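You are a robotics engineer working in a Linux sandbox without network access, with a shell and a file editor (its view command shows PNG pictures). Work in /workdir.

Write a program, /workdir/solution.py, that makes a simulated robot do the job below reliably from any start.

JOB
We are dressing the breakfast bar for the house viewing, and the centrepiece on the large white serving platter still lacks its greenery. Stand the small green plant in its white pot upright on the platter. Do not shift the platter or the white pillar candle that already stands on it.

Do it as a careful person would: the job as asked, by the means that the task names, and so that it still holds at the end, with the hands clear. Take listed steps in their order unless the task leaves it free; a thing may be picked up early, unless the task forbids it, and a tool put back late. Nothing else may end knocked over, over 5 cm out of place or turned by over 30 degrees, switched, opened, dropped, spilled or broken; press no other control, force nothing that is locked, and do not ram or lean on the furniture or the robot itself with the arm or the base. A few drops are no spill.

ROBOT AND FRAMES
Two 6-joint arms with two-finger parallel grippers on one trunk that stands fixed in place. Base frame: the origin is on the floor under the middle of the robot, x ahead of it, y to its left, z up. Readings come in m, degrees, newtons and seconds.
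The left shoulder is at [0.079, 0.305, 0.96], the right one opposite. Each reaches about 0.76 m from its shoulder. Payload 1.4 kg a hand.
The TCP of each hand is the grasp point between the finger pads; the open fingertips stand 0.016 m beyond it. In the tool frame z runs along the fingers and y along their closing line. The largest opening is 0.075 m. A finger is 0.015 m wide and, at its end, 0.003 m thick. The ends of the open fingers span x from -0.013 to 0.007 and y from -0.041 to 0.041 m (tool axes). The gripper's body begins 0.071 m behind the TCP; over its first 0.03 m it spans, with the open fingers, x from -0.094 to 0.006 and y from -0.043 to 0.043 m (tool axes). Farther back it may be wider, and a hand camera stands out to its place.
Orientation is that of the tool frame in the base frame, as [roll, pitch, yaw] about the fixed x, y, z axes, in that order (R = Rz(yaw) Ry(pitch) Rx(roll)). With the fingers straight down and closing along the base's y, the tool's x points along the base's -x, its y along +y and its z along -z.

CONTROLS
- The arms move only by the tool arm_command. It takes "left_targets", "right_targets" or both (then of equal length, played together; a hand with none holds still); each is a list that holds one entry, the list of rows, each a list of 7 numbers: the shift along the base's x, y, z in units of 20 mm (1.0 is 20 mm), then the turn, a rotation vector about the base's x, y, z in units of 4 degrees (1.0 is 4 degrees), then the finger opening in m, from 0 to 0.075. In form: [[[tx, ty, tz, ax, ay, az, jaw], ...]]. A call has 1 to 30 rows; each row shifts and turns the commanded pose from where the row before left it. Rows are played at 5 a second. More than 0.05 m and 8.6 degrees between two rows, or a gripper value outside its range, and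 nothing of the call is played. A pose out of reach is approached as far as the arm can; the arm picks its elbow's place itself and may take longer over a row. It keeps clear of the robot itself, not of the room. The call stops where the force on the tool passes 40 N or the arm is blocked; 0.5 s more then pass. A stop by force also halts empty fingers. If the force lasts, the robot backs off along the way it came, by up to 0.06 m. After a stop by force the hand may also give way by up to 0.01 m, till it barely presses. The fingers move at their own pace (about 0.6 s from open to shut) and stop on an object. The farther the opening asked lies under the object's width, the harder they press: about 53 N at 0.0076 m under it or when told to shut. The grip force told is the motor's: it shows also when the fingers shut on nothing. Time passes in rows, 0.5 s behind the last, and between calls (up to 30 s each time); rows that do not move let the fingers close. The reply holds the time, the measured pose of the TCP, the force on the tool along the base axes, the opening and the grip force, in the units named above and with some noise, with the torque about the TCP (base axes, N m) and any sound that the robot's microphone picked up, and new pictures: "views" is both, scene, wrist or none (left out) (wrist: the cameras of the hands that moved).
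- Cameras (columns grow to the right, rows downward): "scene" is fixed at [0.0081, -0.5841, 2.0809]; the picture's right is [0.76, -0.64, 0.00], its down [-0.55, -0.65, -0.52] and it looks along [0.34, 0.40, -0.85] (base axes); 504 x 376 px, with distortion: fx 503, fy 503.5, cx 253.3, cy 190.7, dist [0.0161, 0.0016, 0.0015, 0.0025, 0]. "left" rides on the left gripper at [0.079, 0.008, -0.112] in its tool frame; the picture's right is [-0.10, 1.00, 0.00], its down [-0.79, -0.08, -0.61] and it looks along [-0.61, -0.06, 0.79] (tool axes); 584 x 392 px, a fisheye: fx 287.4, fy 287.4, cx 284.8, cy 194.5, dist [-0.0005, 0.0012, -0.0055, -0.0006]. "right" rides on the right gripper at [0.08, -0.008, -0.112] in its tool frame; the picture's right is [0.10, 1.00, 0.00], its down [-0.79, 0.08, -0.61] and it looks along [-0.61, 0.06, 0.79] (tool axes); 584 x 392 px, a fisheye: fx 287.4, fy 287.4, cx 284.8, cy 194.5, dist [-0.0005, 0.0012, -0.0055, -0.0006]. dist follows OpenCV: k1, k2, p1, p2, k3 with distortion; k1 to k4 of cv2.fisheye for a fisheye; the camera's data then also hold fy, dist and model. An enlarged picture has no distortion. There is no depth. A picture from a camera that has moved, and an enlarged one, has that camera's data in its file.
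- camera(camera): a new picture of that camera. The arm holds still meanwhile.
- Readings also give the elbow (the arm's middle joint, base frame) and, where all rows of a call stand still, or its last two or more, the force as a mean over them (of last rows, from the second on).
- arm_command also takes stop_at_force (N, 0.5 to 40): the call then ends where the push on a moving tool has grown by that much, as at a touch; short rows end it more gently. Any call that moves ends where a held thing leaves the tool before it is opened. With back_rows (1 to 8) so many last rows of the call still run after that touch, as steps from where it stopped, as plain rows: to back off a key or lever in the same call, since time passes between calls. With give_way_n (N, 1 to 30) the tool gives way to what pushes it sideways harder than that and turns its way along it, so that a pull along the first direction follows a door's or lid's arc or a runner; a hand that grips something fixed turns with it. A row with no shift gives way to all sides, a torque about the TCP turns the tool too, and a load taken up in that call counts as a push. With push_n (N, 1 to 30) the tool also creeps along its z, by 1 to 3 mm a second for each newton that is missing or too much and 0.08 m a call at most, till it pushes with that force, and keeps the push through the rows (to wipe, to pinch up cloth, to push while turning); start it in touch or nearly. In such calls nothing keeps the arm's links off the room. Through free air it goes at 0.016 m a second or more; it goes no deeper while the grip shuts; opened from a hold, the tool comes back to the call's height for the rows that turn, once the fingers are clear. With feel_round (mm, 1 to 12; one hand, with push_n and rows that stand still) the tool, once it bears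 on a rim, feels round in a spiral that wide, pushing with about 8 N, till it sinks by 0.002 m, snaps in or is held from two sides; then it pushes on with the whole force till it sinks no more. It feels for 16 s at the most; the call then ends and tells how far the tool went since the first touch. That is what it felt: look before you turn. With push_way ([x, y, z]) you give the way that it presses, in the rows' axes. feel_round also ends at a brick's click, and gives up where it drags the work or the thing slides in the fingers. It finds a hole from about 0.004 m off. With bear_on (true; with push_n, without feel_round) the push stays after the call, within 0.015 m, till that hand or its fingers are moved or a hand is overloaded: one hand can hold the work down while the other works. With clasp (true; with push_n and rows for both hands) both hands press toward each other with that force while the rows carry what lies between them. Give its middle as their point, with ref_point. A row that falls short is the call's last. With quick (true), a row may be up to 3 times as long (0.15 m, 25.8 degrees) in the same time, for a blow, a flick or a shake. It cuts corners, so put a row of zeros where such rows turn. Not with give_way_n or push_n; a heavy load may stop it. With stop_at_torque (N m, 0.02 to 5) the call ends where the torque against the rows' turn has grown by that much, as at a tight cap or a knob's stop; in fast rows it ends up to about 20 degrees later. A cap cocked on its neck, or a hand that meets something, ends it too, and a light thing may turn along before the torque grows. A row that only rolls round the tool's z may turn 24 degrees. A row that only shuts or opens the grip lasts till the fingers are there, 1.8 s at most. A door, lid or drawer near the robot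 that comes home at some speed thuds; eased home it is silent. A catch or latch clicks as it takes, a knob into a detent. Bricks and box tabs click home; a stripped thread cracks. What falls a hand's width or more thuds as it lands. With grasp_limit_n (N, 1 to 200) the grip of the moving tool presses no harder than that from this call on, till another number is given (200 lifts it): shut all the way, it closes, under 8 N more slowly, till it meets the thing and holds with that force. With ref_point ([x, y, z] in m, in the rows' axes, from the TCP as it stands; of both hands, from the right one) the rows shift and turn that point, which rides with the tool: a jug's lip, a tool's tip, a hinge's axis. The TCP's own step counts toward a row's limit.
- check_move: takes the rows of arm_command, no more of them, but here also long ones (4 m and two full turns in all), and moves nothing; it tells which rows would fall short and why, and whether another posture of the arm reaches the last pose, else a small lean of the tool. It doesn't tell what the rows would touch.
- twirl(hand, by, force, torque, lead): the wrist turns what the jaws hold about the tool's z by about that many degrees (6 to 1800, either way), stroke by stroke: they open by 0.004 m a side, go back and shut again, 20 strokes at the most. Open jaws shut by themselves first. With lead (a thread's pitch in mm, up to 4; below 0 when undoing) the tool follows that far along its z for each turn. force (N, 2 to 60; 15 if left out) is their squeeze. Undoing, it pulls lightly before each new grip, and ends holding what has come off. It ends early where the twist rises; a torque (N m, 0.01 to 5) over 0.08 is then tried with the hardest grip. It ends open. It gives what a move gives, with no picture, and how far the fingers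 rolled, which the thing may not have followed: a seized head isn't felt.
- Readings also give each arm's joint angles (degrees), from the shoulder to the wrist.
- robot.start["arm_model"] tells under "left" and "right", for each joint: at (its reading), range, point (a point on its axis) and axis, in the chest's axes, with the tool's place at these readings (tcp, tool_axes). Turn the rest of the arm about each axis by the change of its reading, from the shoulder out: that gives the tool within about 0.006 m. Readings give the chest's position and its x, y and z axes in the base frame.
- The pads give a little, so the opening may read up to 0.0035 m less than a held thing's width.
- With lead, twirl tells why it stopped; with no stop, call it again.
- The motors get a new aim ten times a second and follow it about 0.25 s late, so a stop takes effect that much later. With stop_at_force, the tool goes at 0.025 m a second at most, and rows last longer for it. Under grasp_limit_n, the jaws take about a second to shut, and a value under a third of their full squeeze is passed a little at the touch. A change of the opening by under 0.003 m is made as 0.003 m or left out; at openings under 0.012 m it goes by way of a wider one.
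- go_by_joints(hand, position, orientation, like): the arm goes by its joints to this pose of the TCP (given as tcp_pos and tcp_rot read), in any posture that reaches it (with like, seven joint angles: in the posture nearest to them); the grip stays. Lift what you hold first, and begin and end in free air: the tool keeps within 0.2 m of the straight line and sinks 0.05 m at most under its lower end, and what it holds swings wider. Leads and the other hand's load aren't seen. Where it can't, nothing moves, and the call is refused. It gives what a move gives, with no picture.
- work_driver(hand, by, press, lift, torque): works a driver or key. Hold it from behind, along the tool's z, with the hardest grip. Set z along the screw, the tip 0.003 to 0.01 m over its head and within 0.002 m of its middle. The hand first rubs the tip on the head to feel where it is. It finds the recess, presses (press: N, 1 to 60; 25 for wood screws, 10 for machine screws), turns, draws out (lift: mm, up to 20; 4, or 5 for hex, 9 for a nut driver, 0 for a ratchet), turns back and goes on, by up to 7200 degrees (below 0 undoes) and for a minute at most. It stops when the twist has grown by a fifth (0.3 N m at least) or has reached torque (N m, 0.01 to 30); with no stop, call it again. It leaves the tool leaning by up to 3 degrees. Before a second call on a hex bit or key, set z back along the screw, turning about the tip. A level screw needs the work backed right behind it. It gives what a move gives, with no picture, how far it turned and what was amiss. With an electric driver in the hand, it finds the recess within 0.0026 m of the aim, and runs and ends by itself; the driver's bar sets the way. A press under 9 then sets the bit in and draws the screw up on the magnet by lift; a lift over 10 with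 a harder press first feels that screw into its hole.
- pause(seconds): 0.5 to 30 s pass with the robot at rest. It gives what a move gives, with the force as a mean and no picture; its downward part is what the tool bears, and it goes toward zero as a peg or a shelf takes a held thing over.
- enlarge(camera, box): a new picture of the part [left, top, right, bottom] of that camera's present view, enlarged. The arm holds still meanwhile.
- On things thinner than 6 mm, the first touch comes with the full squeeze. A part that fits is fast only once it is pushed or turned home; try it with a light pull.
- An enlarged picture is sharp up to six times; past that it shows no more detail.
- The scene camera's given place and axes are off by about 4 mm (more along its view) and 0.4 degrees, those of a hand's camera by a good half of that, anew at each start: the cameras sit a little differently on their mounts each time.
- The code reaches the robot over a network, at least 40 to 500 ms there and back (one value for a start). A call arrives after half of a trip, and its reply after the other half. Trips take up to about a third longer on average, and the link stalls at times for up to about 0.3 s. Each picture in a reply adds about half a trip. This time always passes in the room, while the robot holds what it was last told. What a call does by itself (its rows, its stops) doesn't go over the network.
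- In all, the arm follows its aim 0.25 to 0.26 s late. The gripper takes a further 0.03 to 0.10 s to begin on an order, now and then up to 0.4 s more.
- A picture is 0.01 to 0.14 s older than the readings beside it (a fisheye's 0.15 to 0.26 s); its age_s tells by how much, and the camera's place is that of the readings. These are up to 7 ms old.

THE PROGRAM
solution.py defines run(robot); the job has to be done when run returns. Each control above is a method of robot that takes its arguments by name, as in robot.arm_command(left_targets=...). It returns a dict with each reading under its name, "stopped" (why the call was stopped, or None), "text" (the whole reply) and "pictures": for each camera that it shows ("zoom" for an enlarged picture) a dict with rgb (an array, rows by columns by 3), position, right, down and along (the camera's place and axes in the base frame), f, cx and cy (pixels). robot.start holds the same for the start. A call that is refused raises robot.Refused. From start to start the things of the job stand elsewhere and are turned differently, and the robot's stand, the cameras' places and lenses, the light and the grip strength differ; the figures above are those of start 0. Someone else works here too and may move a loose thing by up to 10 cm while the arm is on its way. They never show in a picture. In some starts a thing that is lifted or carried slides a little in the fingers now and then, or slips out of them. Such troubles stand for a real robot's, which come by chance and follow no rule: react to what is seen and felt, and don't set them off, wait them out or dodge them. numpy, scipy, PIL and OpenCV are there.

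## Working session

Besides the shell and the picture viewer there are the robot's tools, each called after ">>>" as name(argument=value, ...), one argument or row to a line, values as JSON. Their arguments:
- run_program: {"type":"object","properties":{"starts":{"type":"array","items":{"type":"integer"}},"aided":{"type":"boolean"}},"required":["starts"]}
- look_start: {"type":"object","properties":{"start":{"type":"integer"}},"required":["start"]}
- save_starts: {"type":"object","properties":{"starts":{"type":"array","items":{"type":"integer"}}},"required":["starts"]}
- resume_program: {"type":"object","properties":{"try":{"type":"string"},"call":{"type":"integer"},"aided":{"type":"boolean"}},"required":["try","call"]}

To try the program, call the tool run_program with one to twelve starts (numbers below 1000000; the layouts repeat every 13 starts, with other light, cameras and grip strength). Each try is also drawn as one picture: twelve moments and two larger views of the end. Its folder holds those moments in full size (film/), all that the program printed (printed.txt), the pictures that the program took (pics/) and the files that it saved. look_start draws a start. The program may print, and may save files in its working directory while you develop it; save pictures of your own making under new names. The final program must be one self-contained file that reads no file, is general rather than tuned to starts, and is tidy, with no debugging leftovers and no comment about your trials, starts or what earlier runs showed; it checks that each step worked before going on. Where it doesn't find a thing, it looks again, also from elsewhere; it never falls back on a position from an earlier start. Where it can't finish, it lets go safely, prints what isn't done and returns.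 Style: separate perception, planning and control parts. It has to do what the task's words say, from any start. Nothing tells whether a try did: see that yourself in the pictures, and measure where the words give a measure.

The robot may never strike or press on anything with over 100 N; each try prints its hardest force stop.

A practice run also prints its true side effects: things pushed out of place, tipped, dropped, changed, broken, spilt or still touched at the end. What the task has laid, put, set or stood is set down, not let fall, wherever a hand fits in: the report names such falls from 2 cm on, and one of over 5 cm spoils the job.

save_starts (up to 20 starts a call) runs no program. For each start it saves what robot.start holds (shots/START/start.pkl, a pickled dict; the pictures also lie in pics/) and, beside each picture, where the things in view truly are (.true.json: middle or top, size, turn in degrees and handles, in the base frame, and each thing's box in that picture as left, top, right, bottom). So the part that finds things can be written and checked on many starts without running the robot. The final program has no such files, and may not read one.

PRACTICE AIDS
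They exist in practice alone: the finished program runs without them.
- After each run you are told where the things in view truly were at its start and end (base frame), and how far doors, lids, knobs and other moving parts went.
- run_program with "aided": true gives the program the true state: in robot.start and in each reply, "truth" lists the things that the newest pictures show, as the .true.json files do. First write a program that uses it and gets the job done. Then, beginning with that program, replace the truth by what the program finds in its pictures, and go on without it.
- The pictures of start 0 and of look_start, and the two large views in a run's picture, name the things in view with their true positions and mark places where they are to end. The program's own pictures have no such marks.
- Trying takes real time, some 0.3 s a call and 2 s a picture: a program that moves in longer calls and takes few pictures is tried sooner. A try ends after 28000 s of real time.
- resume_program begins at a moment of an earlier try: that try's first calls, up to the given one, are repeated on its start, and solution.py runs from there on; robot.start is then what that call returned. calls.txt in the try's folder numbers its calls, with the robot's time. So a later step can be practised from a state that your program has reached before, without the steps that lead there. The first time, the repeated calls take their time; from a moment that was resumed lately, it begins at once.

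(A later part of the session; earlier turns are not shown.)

```bash
cd /workdir && ls . src dev runs | head -120 && cat mk.sh && cat src/a_head.py
```

```text
.:
__pycache__
dev
mk.sh
pics
runs
shots
solution.py
src
start0

dev:
base.py
base2.py
calib.py
carve.pkl
carve.py
carve2.py
exp1.py
exp10.py
exp11.py
exp12.py
exp2.py
exp3.py
exp4.py
exp5.py
exp6.py
exp7.py
exp8.py
exp9.py
kin.py
kin2.py
lib.py
m0.png
m1.png
meas.py
meas2.py
mont.py
ortho.py
potfit.py
t.png
t1.py
t10.py
t11.py
t2.png
t2.py
t3.py
t4.py
t5.py
t6.py
t7.py
t8.py
t9.py
t_fit.py
t_held.py
tile.py
util.py
xbase.py

runs:
002_start10
002_start3
003_start10
003_start3
004_start10
004_start3
005_start10
006_start1
006_start13
007_start11
007_start17
007_start5
007_start7
008_start11
009_start3
009_start5
009_start7
009_start8
010_start4
010_start9
011_start18
011_start4
012_start16
012_start22
012_start23
012_start8
013_start20
013_start21
013_start24
014_start34
014_start35
014_start38
015_start22
015_start8
016_start0
016_start10
016_start11
016_start13
016_start19
016_start3
016_start4
016_start5
016_start8
016_start9

src:
a_head.py
b_perc.py
b_perc2.py
c_plan.py
d_ctrl.py
#!/bin/bash
cd /workdir; if [ -n "$1" ]; then cat $(ls src/*.py | grep -v e_job) dev/xbase.py dev/$1.py > solution.py; else cat src/*.py > solution.py; fi; python3 -m py_compile solution.py
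"""Stand the small pot plant upright on the serving platter, beside the candle.

The leaves are wider than the jaws open, so the pot is pinched from the side,
under the leaves, with the fingers' straight edges up.  A plant that is out of
the placing arm's reach is handed on by way of the counter, and one that has
fallen over is stood up again.

Parts: geometry, perception, planning, control, and the job itself.
Lengths are in metres and angles in degrees unless a name says otherwise.
"""
from dataclasses import dataclass

import cv2
import numpy as np
from scipy.optimize import least_squares
from scipy.spatial.transform import Rotation

HANDS = ("left", "right")
UP = np.array([0.0, 0.0, 1.0])
COUNTER_Z = 0.9
JAW_OPEN = 0.075

# The pot is a tapered cup with a rounded foot and a lip; heights count from its foot.
FOOT_RADIUS, FOOT_ROUNDING = 0.01784, 0.0028
WALL_RADIUS, WALL_TOP = 0.02665, 0.0563
LIP_RADIUS, LIP_TOP = 0.0286, 0.0627
TAPER = (WALL_RADIUS - FOOT_RADIUS - FOOT_ROUNDING) / (WALL_TOP - FOOT_ROUNDING)
CROWN_HEIGHT, CROWN_RADIUS, CROWN_DEPTH = 0.089, 0.048, 0.02
PLANT_HEIGHT = 0.11
LYING_TILT = 72.0

PLATTER_RADIUS, WELL_RADIUS = 0.135, 0.079
RIM_Z, WELL_Z = COUNTER_Z + 0.024, COUNTER_Z + 0.005
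CANDLE_RADIUS, CANDLE_TOP = 0.034, COUNTER_Z + 0.124
TRINKET_RADIUS, TRINKET_TOP = 0.019, COUNTER_Z + 0.017

NEAR_LOOK, FAR_LOOK = 0.105, 0.135      # how far from its hold a hand stands to look at the pot
TRAVEL_Z = CANDLE_TOP + 0.025
GRIP_FORCE = 35.0


# ================================================================= geometry

def unit(v):
    return v / np.maximum(np.linalg.norm(v, axis=-1, keepdims=True), 1e-12)


def dot(a, b):
    return (a * b).sum(-1)


def wrap(radians):
    return (radians + np.pi) % (2 * np.pi) - np.pi


def turn(rotation_vector):
    return Rotation.from_rotvec(rotation_vector).as_matrix()


def turn_between(start, end):
    """Rotation vector that takes one orientation to another."""
    return Rotation.from_matrix(end @ start.T).as_rotvec()


def level(heading):
    """Horizontal unit vector(s) along a compass heading."""
    a = np.radians(heading)
    return np.stack([np.cos(a), np.sin(a), 0 * a], -1)


def heading_of(v):
    return np.degrees(np.arctan2(v[..., 1], v[..., 0]))


def tilted(tilt, heading):
    """Unit vector that leans from the vertical towards a heading."""
    return np.cos(np.radians(tilt)) * UP + np.sin(np.radians(tilt)) * level(heading)


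def flat_distance(a, b):
    return np.hypot(a[..., 0] - b[..., 0], a[..., 1] - b[..., 1])


def at_height(point, z):
    return np.array([point[0], point[1], z])


def grid(reach, step):
    """Square grid of 2-D offsets."""
    ticks = np.arange(-round(reach / step), round(reach / step) + 1) * step
    return np.stack(np.meshgrid(ticks, ticks), -1).reshape(-1, 2)


@dataclass
class Pose:
    """Place and axes of a tool; both may carry leading batch dimensions."""
    p: np.ndarray
    R: np.ndarray

    def __getitem__(self, index):
        return Pose(self.p[index], self.R[index])

    def __matmul__(self, other):
        return Pose(self.p + (self.R @ other.p[..., None])[..., 0], self.R @ other.R)

    def inverse(self):
        return Pose(-self.p @ self.R, self.R.T)

    def points(self, local):
        return self.p[..., None, :] + local @ np.swapaxes(self.R, -1, -2)

    def shifted(self, shift):
        return Pose(self.p + shift, self.R)

    def turned(self, rotation_vector, pivot):
        Q = turn(rotation_vector)
        return Pose(pivot + Q @ (self.p - pivot), Q @ self.R)

    def towards(self, other, share):
        return Pose(self.p + share * (other.p - self.p),
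                    turn(share * turn_between(self.R, other.R)) @ self.R)

    def gap_to(self, other):
        """Distance and angle to another pose."""
        return (np.linalg.norm(other.p - self.p),
                np.degrees(np.linalg.norm(turn_between(self.R, other.R))))


class Kinematics:
    """Forward and closed-form inverse kinematics of one arm (joints in radians)."""

    def __init__(self, start, hand):
        model, used = start["arm_model"][hand], [0, 1, 3, 4, 5, 6]
        chest = np.array(start["chest position"])
        self.rest = np.radians(model["at"])[used]
        self.limits = np.radians(model["range"])[used]
        self.pivots = np.array(model["point"])[used] + chest
        self.axes = unit(np.array(model["axis"])[used])
        self.tool = Pose(np.array(model["tcp"]) + chest,
                         Rotation.from_matrix(np.array(model["tool_axes"]).T).as_matrix())
        pivots, axes, fingers = self.pivots, self.axes, self.tool.R[:, 2]
        self.root = pivots[0]
        meet = np.linalg.lstsq(np.stack([axes[4], -axes[5]], 1), pivots[5] - pivots[4], rcond=None)[0]
        wrist = pivots[4] + meet[0] * axes[4]
        self.wrist_to_tool = self.tool.R.T @ (self.tool.p - wrist)
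        outward = np.cross(axes[1], UP)
        chain = [(P - self.root) @ outward + 1j * P[2] for P in (*pivots[1:4], wrist)]
        self.shoulder, self.links = chain[0], np.abs(np.diff(chain))
        self.signs = np.sign([axes[0][2], -1, -1, -1, axes[4] @ np.cross(fingers, axes[1]), axes[5] @ fingers])
        self.rest_angles = self._angles(self.tool)[0]

    def _angles(self, pose):
        """Geometric joint angles, and how much stretch the elbow has left."""
        wrist = self.wrist(pose)
        out = (wrist - self.root) * [1, 1, 0]
        across = np.cross(UP, unit(out))
        y, z = pose.R[..., 1], pose.R[..., 2]
        link = np.angle(dot(z, unit(out)) + 1j * z[..., 2])
        upper, fore, last = self.links
        span = np.linalg.norm(out, axis=-1) + 1j * wrist[..., 2] - last * np.exp(1j * link) - self.shoulder
        bend = np.arccos(np.clip((np.abs(span) ** 2 - upper ** 2 - fore ** 2) / (2 * upper * fore), -1, 1))
        lift = np.angle(span) + np.arctan2(fore * np.sin(bend), upper + fore * np.cos(bend))
        y0 = unit(across - dot(across, z)[..., None] * z)
        angles = [np.arctan2(out[..., 1], out[..., 0]), lift, -bend, link - lift + bend,
                  np.arcsin(np.clip(dot(z, across), -1, 1)), np.arctan2(dot(np.cross(y0, y), z), dot(y0, y))]
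        return np.stack(angles, -1), upper + fore - np.abs(span)

    def wrist(self, pose):
        return pose.p - pose.R @ self.wrist_to_tool

    def solve(self, pose):
        angles, stretch = self._angles(pose)
        q = self.rest + self.signs * wrap(angles - self.rest_angles)
        q[..., 5] = wrap(q[..., 5])
        return q, stretch

    def pose(self, q):
        R, t = np.eye(3), np.zeros(3)
        for pivot, Q in zip(self.pivots, turn(self.axes * (q - self.rest)[:, None])):
            t, R = t + R @ (pivot - Q @ pivot), R @ Q
        return Pose(R @ self.tool.p + t, R @ self.tool.R)
```

```bash
cd /workdir && cat src/b_perc.py src/b_perc2.py
```

```text
# =============================================================== perception

class View:
    """One picture with its camera: projection, rays and colour measures."""

    def __init__(self, picture, doubt=None):
        self.rgb = np.asarray(picture["rgb"])
        self.size = np.array(self.rgb.shape[1::-1])
        self.eye = np.array(picture["position"], float)
        self.axes = np.array([picture["right"], picture["down"], picture["along"]], float)
        self.focal = np.array([picture["f"], picture.get("fy", picture["f"])], float)
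        self.centre = np.array([picture["cx"], picture["cy"]], float)
        self.fisheye = picture.get("model") == "fisheye"
        self.dist = picture.get("dist")
        self._doubt = doubt
        self._tones = {}
        self._leaves = None

    def doubt(self, point):
        """Columns of twists about `point`: one standard deviation each of the camera's unknown error."""
        if self._doubt is None:     # the fixed camera sets the frame; only its distance is left open
            return np.concatenate([0.012 * unit(point - self.eye), np.zeros(3)])[:, None]
        shift, spin = self._doubt[:3], self._doubt[3:]
        return np.vstack([shift + np.cross(spin.T, point).T, spin])

    def _distort(self, xy):
        if self.dist is None:
            return xy
        k, r2 = self.dist, dot(xy, xy)[..., None]
        if self.fisheye:
            return xy * (1 + r2 * (k[0] + r2 * (k[1] + r2 * (k[2] + r2 * k[3]))))
        r2 = np.minimum(r2, 4.0)
        skew = np.array([k[3], k[2]])
        return xy * (1 + r2 * (k[0] + r2 * (k[1] + r2 * k[4])) + 2 * (xy @ skew)[..., None]) + r2 * skew

    def pixel(self, points):
        d = (points - self.eye) @ self.axes.T
        if self.fisheye:
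            off = np.linalg.norm(d[..., :2], axis=-1, keepdims=True) + 1e-12
            xy = d[..., :2] / off * np.minimum(np.arctan2(off, d[..., 2:]), 1.6)
        else:
            xy = d[..., :2] / np.maximum(d[..., 2:], 1e-3)
        return self.centre + self.focal * self._distort(xy)

    def ray(self, uv):
        xy = seen = (np.asarray(uv, float) - self.centre) / self.focal
        for _ in range(4):
            xy = xy + seen - self._distort(xy)
        angle = np.linalg.norm(xy, axis=-1, keepdims=True)
        if self.fisheye:
            return np.concatenate([np.sin(angle) * unit(xy), np.cos(angle)], -1) @ self.axes
        return unit(np.concatenate([xy, np.ones_like(angle)], -1)) @ self.axes

    def on_level(self, uv, z):
        """Where the rays through these pixels meet a horizontal plane."""
        d = self.ray(uv)
        return self.eye + d * (z - self.eye[2]) / np.minimum(d[..., 2:], -1e-3)

    def scale(self, point):
        """Pixels per metre at a point."""
        side = unit(np.cross(point - self.eye, self.axes[1])) * 1e-3
        return np.linalg.norm(self.pixel(point + side) - self.pixel(point)) * 1e3

    def shows(self, uv, margin=2):
        return ((uv >= margin) & (uv <= self.size - 1 - margin)).all(-1)

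    def tones(self, blur):
        """Log brightness and two colour contrasts; their steps do not depend on the light."""
        blur = round(max(blur, 0.7), 1)
        if blur not in self._tones:
            c = np.log(cv2.GaussianBlur(self.rgb.astype(np.float32), (0, 0), blur) + 12)
            self._tones[blur] = np.dstack([c.mean(2), 2 * (c[..., 2] - c[..., 0]), 2 * (c[..., 1] - c[..., 0])])
        return self._tones[blur]

    def leaves(self):
        """Mask of leaf-green pixels."""
        if self._leaves is None:
            c = np.log(cv2.GaussianBlur(self.rgb.astype(np.float32), (0, 0), 0.8) + 4)
            over_red, over_blue = c[..., 1] - c[..., 0], c[..., 1] - c[..., 2]
            self._leaves = ((over_red > 0.14) & (over_blue > 0.12) & (over_red + over_blue > 0.4)).astype(np.float32)
        return self._leaves


def sample(image, uv):
    """Bilinear look-up at an array of pixel positions."""
    flat = uv.reshape(-1, 2).astype(np.float32)
    rows = np.resize(flat, (-(-len(flat) // 1024), 1024, 2))
    values = cv2.remap(image, rows, None, cv2.INTER_LINEAR, borderMode=cv2.BORDER_REPLICATE)
    return values.reshape(-1, *image.shape[2:])[:len(flat)].reshape(*uv.shape[:-1], *image.shape[2:])


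def edge_frames(view, points, ahead):
    """Pixels of outline points, with the outline's direction and normal in the picture."""
    uv = view.pixel(points)
    along = unit(view.pixel(ahead) - uv)
    return uv, along, np.stack([along[..., 1], -along[..., 0]], -1)


def edge_strength(tones, uv, along, normal, reach):
    """From 0 to 1: how clearly an edge runs through each pixel in the expected direction."""
    across, lengthwise = (np.linalg.norm(sample(tones, uv + reach * d) - sample(tones, uv - reach * d), axis=-1)
                          for d in (normal, along))
    step = np.maximum(across - lengthwise, 0)
    return step / (step + 0.15)


def snap_to_edges(view, points, ahead, reach):
    """The strongest edge within `reach` pixels of each outline point: pixels, normals, weights."""
    uv, along, normal = edge_frames(view, points, ahead)
    offsets = np.arange(-reach - 0.5, reach + 0.51, 0.25)
    lines = uv[:, None] + offsets[:, None] * normal[:, None]
    profile = sum(sample(view.tones(0.9), lines + k * along[:, None]) for k in (-1.5, 0, 1.5)) / 3
    slope, offsets = np.linalg.norm(profile[:, 4:] - profile[:, :-4], axis=-1), offsets[2:-2]
    best = (slope * np.exp(-0.5 * (offsets / (0.7 * reach)) ** 2)).argmax(1)
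    slope = slope[np.arange(len(best)), best]
    leafy = sample(view.leaves(), lines).mean(1) > 0.15
    return uv + offsets[best, None] * normal, normal, slope / (slope + 0.04) * view.shows(uv) * ~leafy


def fit_edges(view, outline, pivot, spread, shift, reaches):
    """Move an outline onto the picture's edges.

    The outline may shift and turn about `pivot` by `spread @ draw`, where `draw` is a priori
    standard normal.  Returns the draw, its covariance, and each point's share in the match.
    """
    scale = view.scale(pivot)
    noise = 1.0 + 6e-4 * scale

    def placed(draw):
        twist = spread @ draw
        Q = turn(twist[3:])
        eye = pivot + (view.eye - pivot - twist[:3]) @ Q
        return [pivot + twist[:3] + (P - pivot) @ Q.T for P in outline(eye)]

    def misses(draw):
        return dot(view.pixel(placed(draw)[0]) - found, normal)

    def residuals(draw):
        miss = misses(draw) / noise
        return np.concatenate([weight * np.sign(miss) * np.sqrt(np.log1p((3 * miss) ** 2)) / 3, draw])

    draw = np.linalg.pinv(spread[:3]) @ shift
    for reach in reaches:
        found, normal, weight = snap_to_edges(view, *placed(draw), max(2.0, reach * scale))
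        fit = least_squares(residuals, draw, max_nfev=12)
        draw = fit.x
    matched = (np.abs(misses(draw)) < 0.6 * noise) & (weight > 0.35)
    return draw, np.linalg.inv(fit.jac.T @ fit.jac), matched


def wall_radius(height):
    return FOOT_RADIUS + FOOT_ROUNDING + TAPER * (height - FOOT_ROUNDING)


@dataclass
class Plant:
    """The middle of the pot's foot, and the unit axis from there to the leaves."""
    foot: np.ndarray
    axis: np.ndarray

    BODY_POINTS = 52        # the outline's first points lie on the wall and foot, the rest on the lip

    def at(self, height):
        return self.foot + height * self.axis

    @property
    def tilt(self):
        return np.degrees(np.arccos(np.clip(self.axis[2], -1, 1)))

    @classmethod
    def resting(cls, place, axis, floor):
        """The plant with its foot over `place`, let down until it touches the floor."""
        lean = np.hypot(axis[0], axis[1])
        pot = FOOT_ROUNDING * (axis[2] - 1) - FOOT_RADIUS * lean
        crown = CROWN_HEIGHT * axis[2] - np.hypot(0.9 * CROWN_RADIUS * lean, CROWN_DEPTH * axis[2])
        return cls(at_height(place, floor - min(pot, crown)), axis)

    def rings(self, eye):
        """A maker of points around the axis (angle 0 faces the eye), and the angle of the wall's silhouette."""
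        height = (eye - self.foot) @ self.axis
        out = eye - self.at(height)
        near, side = unit(out), np.cross(self.axis, unit(out))

        def ring(radius, z, angle):
            radius, z, angle = (v[:, None] for v in np.broadcast_arrays(radius, z, angle))
            return self.foot + radius * (np.cos(angle) * near + np.sin(angle) * side) + z * self.axis

        return ring, np.arccos(np.clip(wall_radius(height) / max(np.linalg.norm(out), 1e-6), -0.95, 0.95))

    def outline(self, eye):
        """Points on the pot's visible edges, and for each a point a little farther along the edge."""
        ring, grazing = self.rings(eye)
        z, sweep = np.linspace(0.006, 0.052, 16), np.linspace(-0.85, 0.85, 20)
        points = [ring(wall_radius(z), z, side * grazing) for side in (-1, 1)]
        ahead = [ring(wall_radius(z + 1e-3), z + 1e-3, side * grazing) for side in (-1, 1)]
        from_below = (eye - self.foot) @ self.axis < 0
        arc = np.pi - sweep * (np.pi - grazing) if from_below else sweep * grazing
        core = ring(FOOT_RADIUS, FOOT_ROUNDING, arc)
        step = ring(FOOT_RADIUS, FOOT_ROUNDING, arc + 0.05) - core
        outward = unit(np.cross(step, eye - core))
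        outward *= -np.sign(dot(outward, self.at(0.03) - core))[:, None]
        points.append(core + FOOT_ROUNDING * outward)
        ahead.append(points[-1] + step)
        rim = LIP_RADIUS if (eye - self.foot) @ self.axis < LIP_TOP else LIP_RADIUS - 0.0018
        for radius, z in ((LIP_RADIUS, WALL_TOP), (rim, LIP_TOP)):
            points.append(ring(radius, z, 1.5 * sweep[::2]))
            ahead.append(ring(radius, z, 1.5 * sweep[::2] + 0.05))
        return np.vstack(points), np.vstack(ahead)

    def patches(self, eye):
        """Points that should show bare pot, and points that should show leaves."""
        ring, grazing = self.rings(eye)
        z, angle = (v.ravel() for v in np.meshgrid([0.005, 0.015, 0.025], [-0.6, 0.0, 0.6]))
        around = np.linspace(0, 2 * np.pi, 12, endpoint=False)
        return ring(wall_radius(z), z, angle * grazing), ring(0.6 * CROWN_RADIUS, CROWN_HEIGHT, around)


def match_plant(view, plant, reach, step=0.002, depths=(0.0,)):
    """Slide a plant across the line of sight to where it matches best: (score, shift)."""
    sight = unit(plant.at(0.03) - view.eye)
    side = unit(np.cross(sight, view.axes[1]))
    shifts = grid(reach, step) @ np.array([side, np.cross(sight, side)])
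    pixels = step * view.scale(plant.foot)
    tones, leaves = view.tones(0.5 * pixels), view.leaves()
    best = (-np.inf, None)
    for depth in depths:
        trial = Plant(plant.foot + depth * sight, plant.axis)
        points, ahead = trial.outline(view.eye)
        _, along, normal = edge_frames(view, points, ahead)
        uv, bare, crown = (view.pixel(P + shifts[:, None]) for P in (points, *trial.patches(view.eye)))
        hidden = np.maximum(sample(leaves, uv), ~view.shows(uv))
        strength = edge_strength(tones, uv, along, normal, max(1.2, pixels)) * (1 - hidden) + 0.2 * hidden
        greenness = np.where(view.shows(crown), sample(leaves, crown), 0.7).mean(1)
        score = (strength[:, :Plant.BODY_POINTS].mean(1) + 0.25 * strength[:, Plant.BODY_POINTS:].mean(1)
                 + 0.25 * (greenness - 1) - 0.2 * sample(leaves, bare).mean(1))
        if score.max() > best[0]:
            best = (score.max(), shifts[score.argmax()] + depth * sight)
    return best


def resting_axes(step=15):
    """The ways a plant comes to rest: standing, on its side, or on its leaves."""
    lying = [tilted(LYING_TILT, heading) for heading in range(0, 360, step)]
    return [UP, *lying, -UP, *(tilted(162, heading) for heading in range(0, 360, 60))]


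def plant_slack(plant):
    """How far a resting plant may shift and turn from a rough estimate (columns of twists)."""
    if plant.tilt < 30:
        return np.diag([0.03, 0.03, 0.0005, 0.003, 0.003, 0.003])
    if plant.tilt < 120:
        return np.diag([0.03, 0.03, 0.001, 0.04, 0.04, 0.3])
    return np.diag([0.03, 0.03, 0.004, 0.2, 0.2, 0.2])


def find_crowns(view):
    """Rays to the leaf-green patches that could be the small plant on the counter, likeliest first."""
    solid = cv2.morphologyEx(view.leaves().astype(np.uint8), cv2.MORPH_CLOSE, np.ones((5, 5)))
    count, _, stats, middles = cv2.connectedComponentsWithStats(solid)
    crowns = []
    for area, middle in zip(stats[1:count, cv2.CC_STAT_AREA], middles[1:count]):
        place = view.on_level(middle, COUNTER_Z + 0.065)
        size = area / (np.pi * (0.04 * view.scale(place)) ** 2)
        if 0.2 < size < 2.5 and 0.2 < place[0] < 0.85 and abs(place[1]) < 0.65:
            crowns.append((abs(np.log(size)), middle))
    return [middle for _, middle in sorted(crowns, key=lambda crown: crown[0])]


def resting_guesses(view, crown, floor_at):
    """The plant in each way of resting, with its leaves on the given pixel."""
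    guesses = []
    for axis in resting_axes():
        place = view.on_level(crown, COUNTER_Z + 0.06)
        for _ in range(3):
            plant = Plant.resting(place, axis, floor_at(place))
            place = view.on_level(crown, plant.at(CROWN_HEIGHT)[2]) - CROWN_HEIGHT * axis
        guesses.append(plant)
    return guesses


@dataclass
class Sighting:
    """A fitted thing, how well it matched, and what the fit says about the camera's error."""
    thing: object
    score: float
    matched: float
    camera_draw: np.ndarray
    camera_covariance: np.ndarray


def sight_plant(view, guesses, reach, depths=(0.0,)):
    """Match each guess roughly, fit the best few closely, and keep the best of those."""
    rough = sorted(((*match_plant(view, guess, reach, depths=depths), guess) for guess in guesses),
                   key=lambda trial: -trial[0])
    sightings = []
    for score, shift, guess in rough[:3]:
        if score < rough[0][0] - 0.15:
            break
        slack = plant_slack(guess)
        spread = np.hstack([slack, -view.doubt(guess.foot)])
        draw, covariance, matched = fit_edges(view, guess.outline, guess.foot, spread, shift, (0.004, 0.002, 0.0012))
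        seen, actual = (Plant(guess.foot + twist[:3], turn(twist[3:]) @ guess.axis)
                        for twist in (spread @ draw, slack @ draw[:6]))
        score = match_plant(view, seen, 0.0, step=0.001)[0] - 0.004 * draw @ draw
        sightings.append(Sighting(actual, score, matched[:Plant.BODY_POINTS].mean(), draw[6:], covariance[6:, 6:]))
    return max(sightings, key=lambda sighting: sighting.score)


@dataclass
class Round:
    """An upright round thing: the middle of its top, and its radius."""
    top: np.ndarray
    radius: float

    def rim(self, _eye=None):
        angles = np.arange(0, 360, 4)
        return self.top + self.radius * level(angles), self.top + self.radius * level(angles + 1)

    def pillar(self, eye):
        """The top's far edge, the foot's near edge and the two sides of a pillar on the platter."""
        away = heading_of(self.top - eye)
        grazing = 90 + np.degrees(np.arcsin(min(self.radius / max(flat_distance(self.top, eye), 1e-6), 0.9)))
        arc, foot = away + np.linspace(-80, 80, 20), at_height(self.top, WELL_Z + 0.003)
        drops = np.linspace(0.008, self.top[2] - WELL_Z - 0.012, 16)[:, None] * UP
        sides = np.vstack([self.top + self.radius * level(away + side * grazing) - drops for side in (-1, 1)])
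        ends = [np.vstack([self.top - 0.002 * UP + self.radius * level(angles), foot - self.radius * level(angles)])
                for angles in (arc, arc + 1)]
        return np.vstack([ends[0], sides]), np.vstack([ends[1], sides + 1e-3 * UP])


def counter_places(step, z):
    """A grid over the part of the counter that the arms can reach."""
    x, y = np.meshgrid(np.arange(0.3, 0.82, step), np.arange(-0.6, 0.6, step))
    return np.stack([x.ravel(), y.ravel(), np.full(x.size, z)], -1)


def whiter_inside(view, places, inner, outer):
    """For circles about each place, at points all the way round: the step in whiteness from outer to inner."""
    around = level(np.arange(0, 360, 15))
    tones = view.tones(1.0)
    whiteness = tones[..., 0] + tones[..., 1] / 3
    inside, outside = (view.pixel(places[:, None] + radius * around) for radius in (inner, outer))
    steps = sample(whiteness, inside) - sample(whiteness, outside)
    return np.where(view.shows(inside, 0) & view.shows(outside, 0), steps, np.nan)


def sight_platter(view, places, slack):
    """The platter at the likeliest of these places, fitted by its rim; it lies within `slack` of the middle one."""
    steps = whiter_inside(view, places, PLATTER_RADIUS - 0.007, PLATTER_RADIUS + 0.007)
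    scores = np.nan_to_num(np.clip(steps / 0.25, -1, 1)).mean(1)
    found = places[scores.argmax()]
    platter = Round(found if slack > 0.01 else places.mean(0), PLATTER_RADIUS)
    leeway = np.diag([slack, slack, 0.0005, 0.001, 0.001, 0.001])
    spread = np.hstack([leeway, -view.doubt(platter.top)])
    draw, covariance, matched = fit_edges(view, platter.rim, platter.top, spread, found - platter.top,
                                          (0.008, 0.004, 0.002))
    platter = Round(platter.top + (leeway @ draw[:6])[:3], PLATTER_RADIUS)
    return Sighting(platter, scores.max(), matched.mean(), draw[6:], covariance[6:, 6:])


def sight_candle(view, platter):
    """The pillar candle on the platter, and how well it matched."""
    offsets = grid(WELL_RADIUS - CANDLE_RADIUS + 0.015, 0.002)
    shifts = np.column_stack([offsets, np.zeros(len(offsets))])
    candle = Round(at_height(platter.top, CANDLE_TOP), CANDLE_RADIUS)
    points, ahead = candle.pillar(view.eye)
    _, along, normal = edge_frames(view, points, ahead)
    pixels = 0.0015 * view.scale(candle.top)
    strength = edge_strength(view.tones(0.5 * pixels), view.pixel(points + shifts[:, None]), along, normal,
                             max(1.2, pixels))
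    scores = np.sqrt(strength).mean(1)
    return Round(candle.top + shifts[scores.argmax()], CANDLE_RADIUS), scores.max()


def find_trinkets(view, plant):
    """Small pale things on the counter, such as a tealight."""
    places = counter_places(0.004, TRINKET_TOP)
    steps = np.sort(whiter_inside(view, places, 0.5 * TRINKET_RADIUS, 1.8 * TRINKET_RADIUS), axis=1)
    seen = np.isfinite(steps).sum(1)
    scores = np.where(seen >= 9, steps[np.arange(len(steps)), seen // 6], 0.0)
    for height in np.linspace(0, CROWN_HEIGHT, 5):
        rays = unit(places - view.eye)
        scores[np.linalg.norm(np.cross(rays, plant.at(height) - view.eye), axis=1) < LIP_RADIUS] = 0
    trinkets = []
    while scores.max() > 0.35:
        trinkets.append(Round(places[scores.argmax()], TRINKET_RADIUS))
        scores[flat_distance(places, trinkets[-1].top) < 2 * TRINKET_RADIUS] = 0
    return trinkets
```

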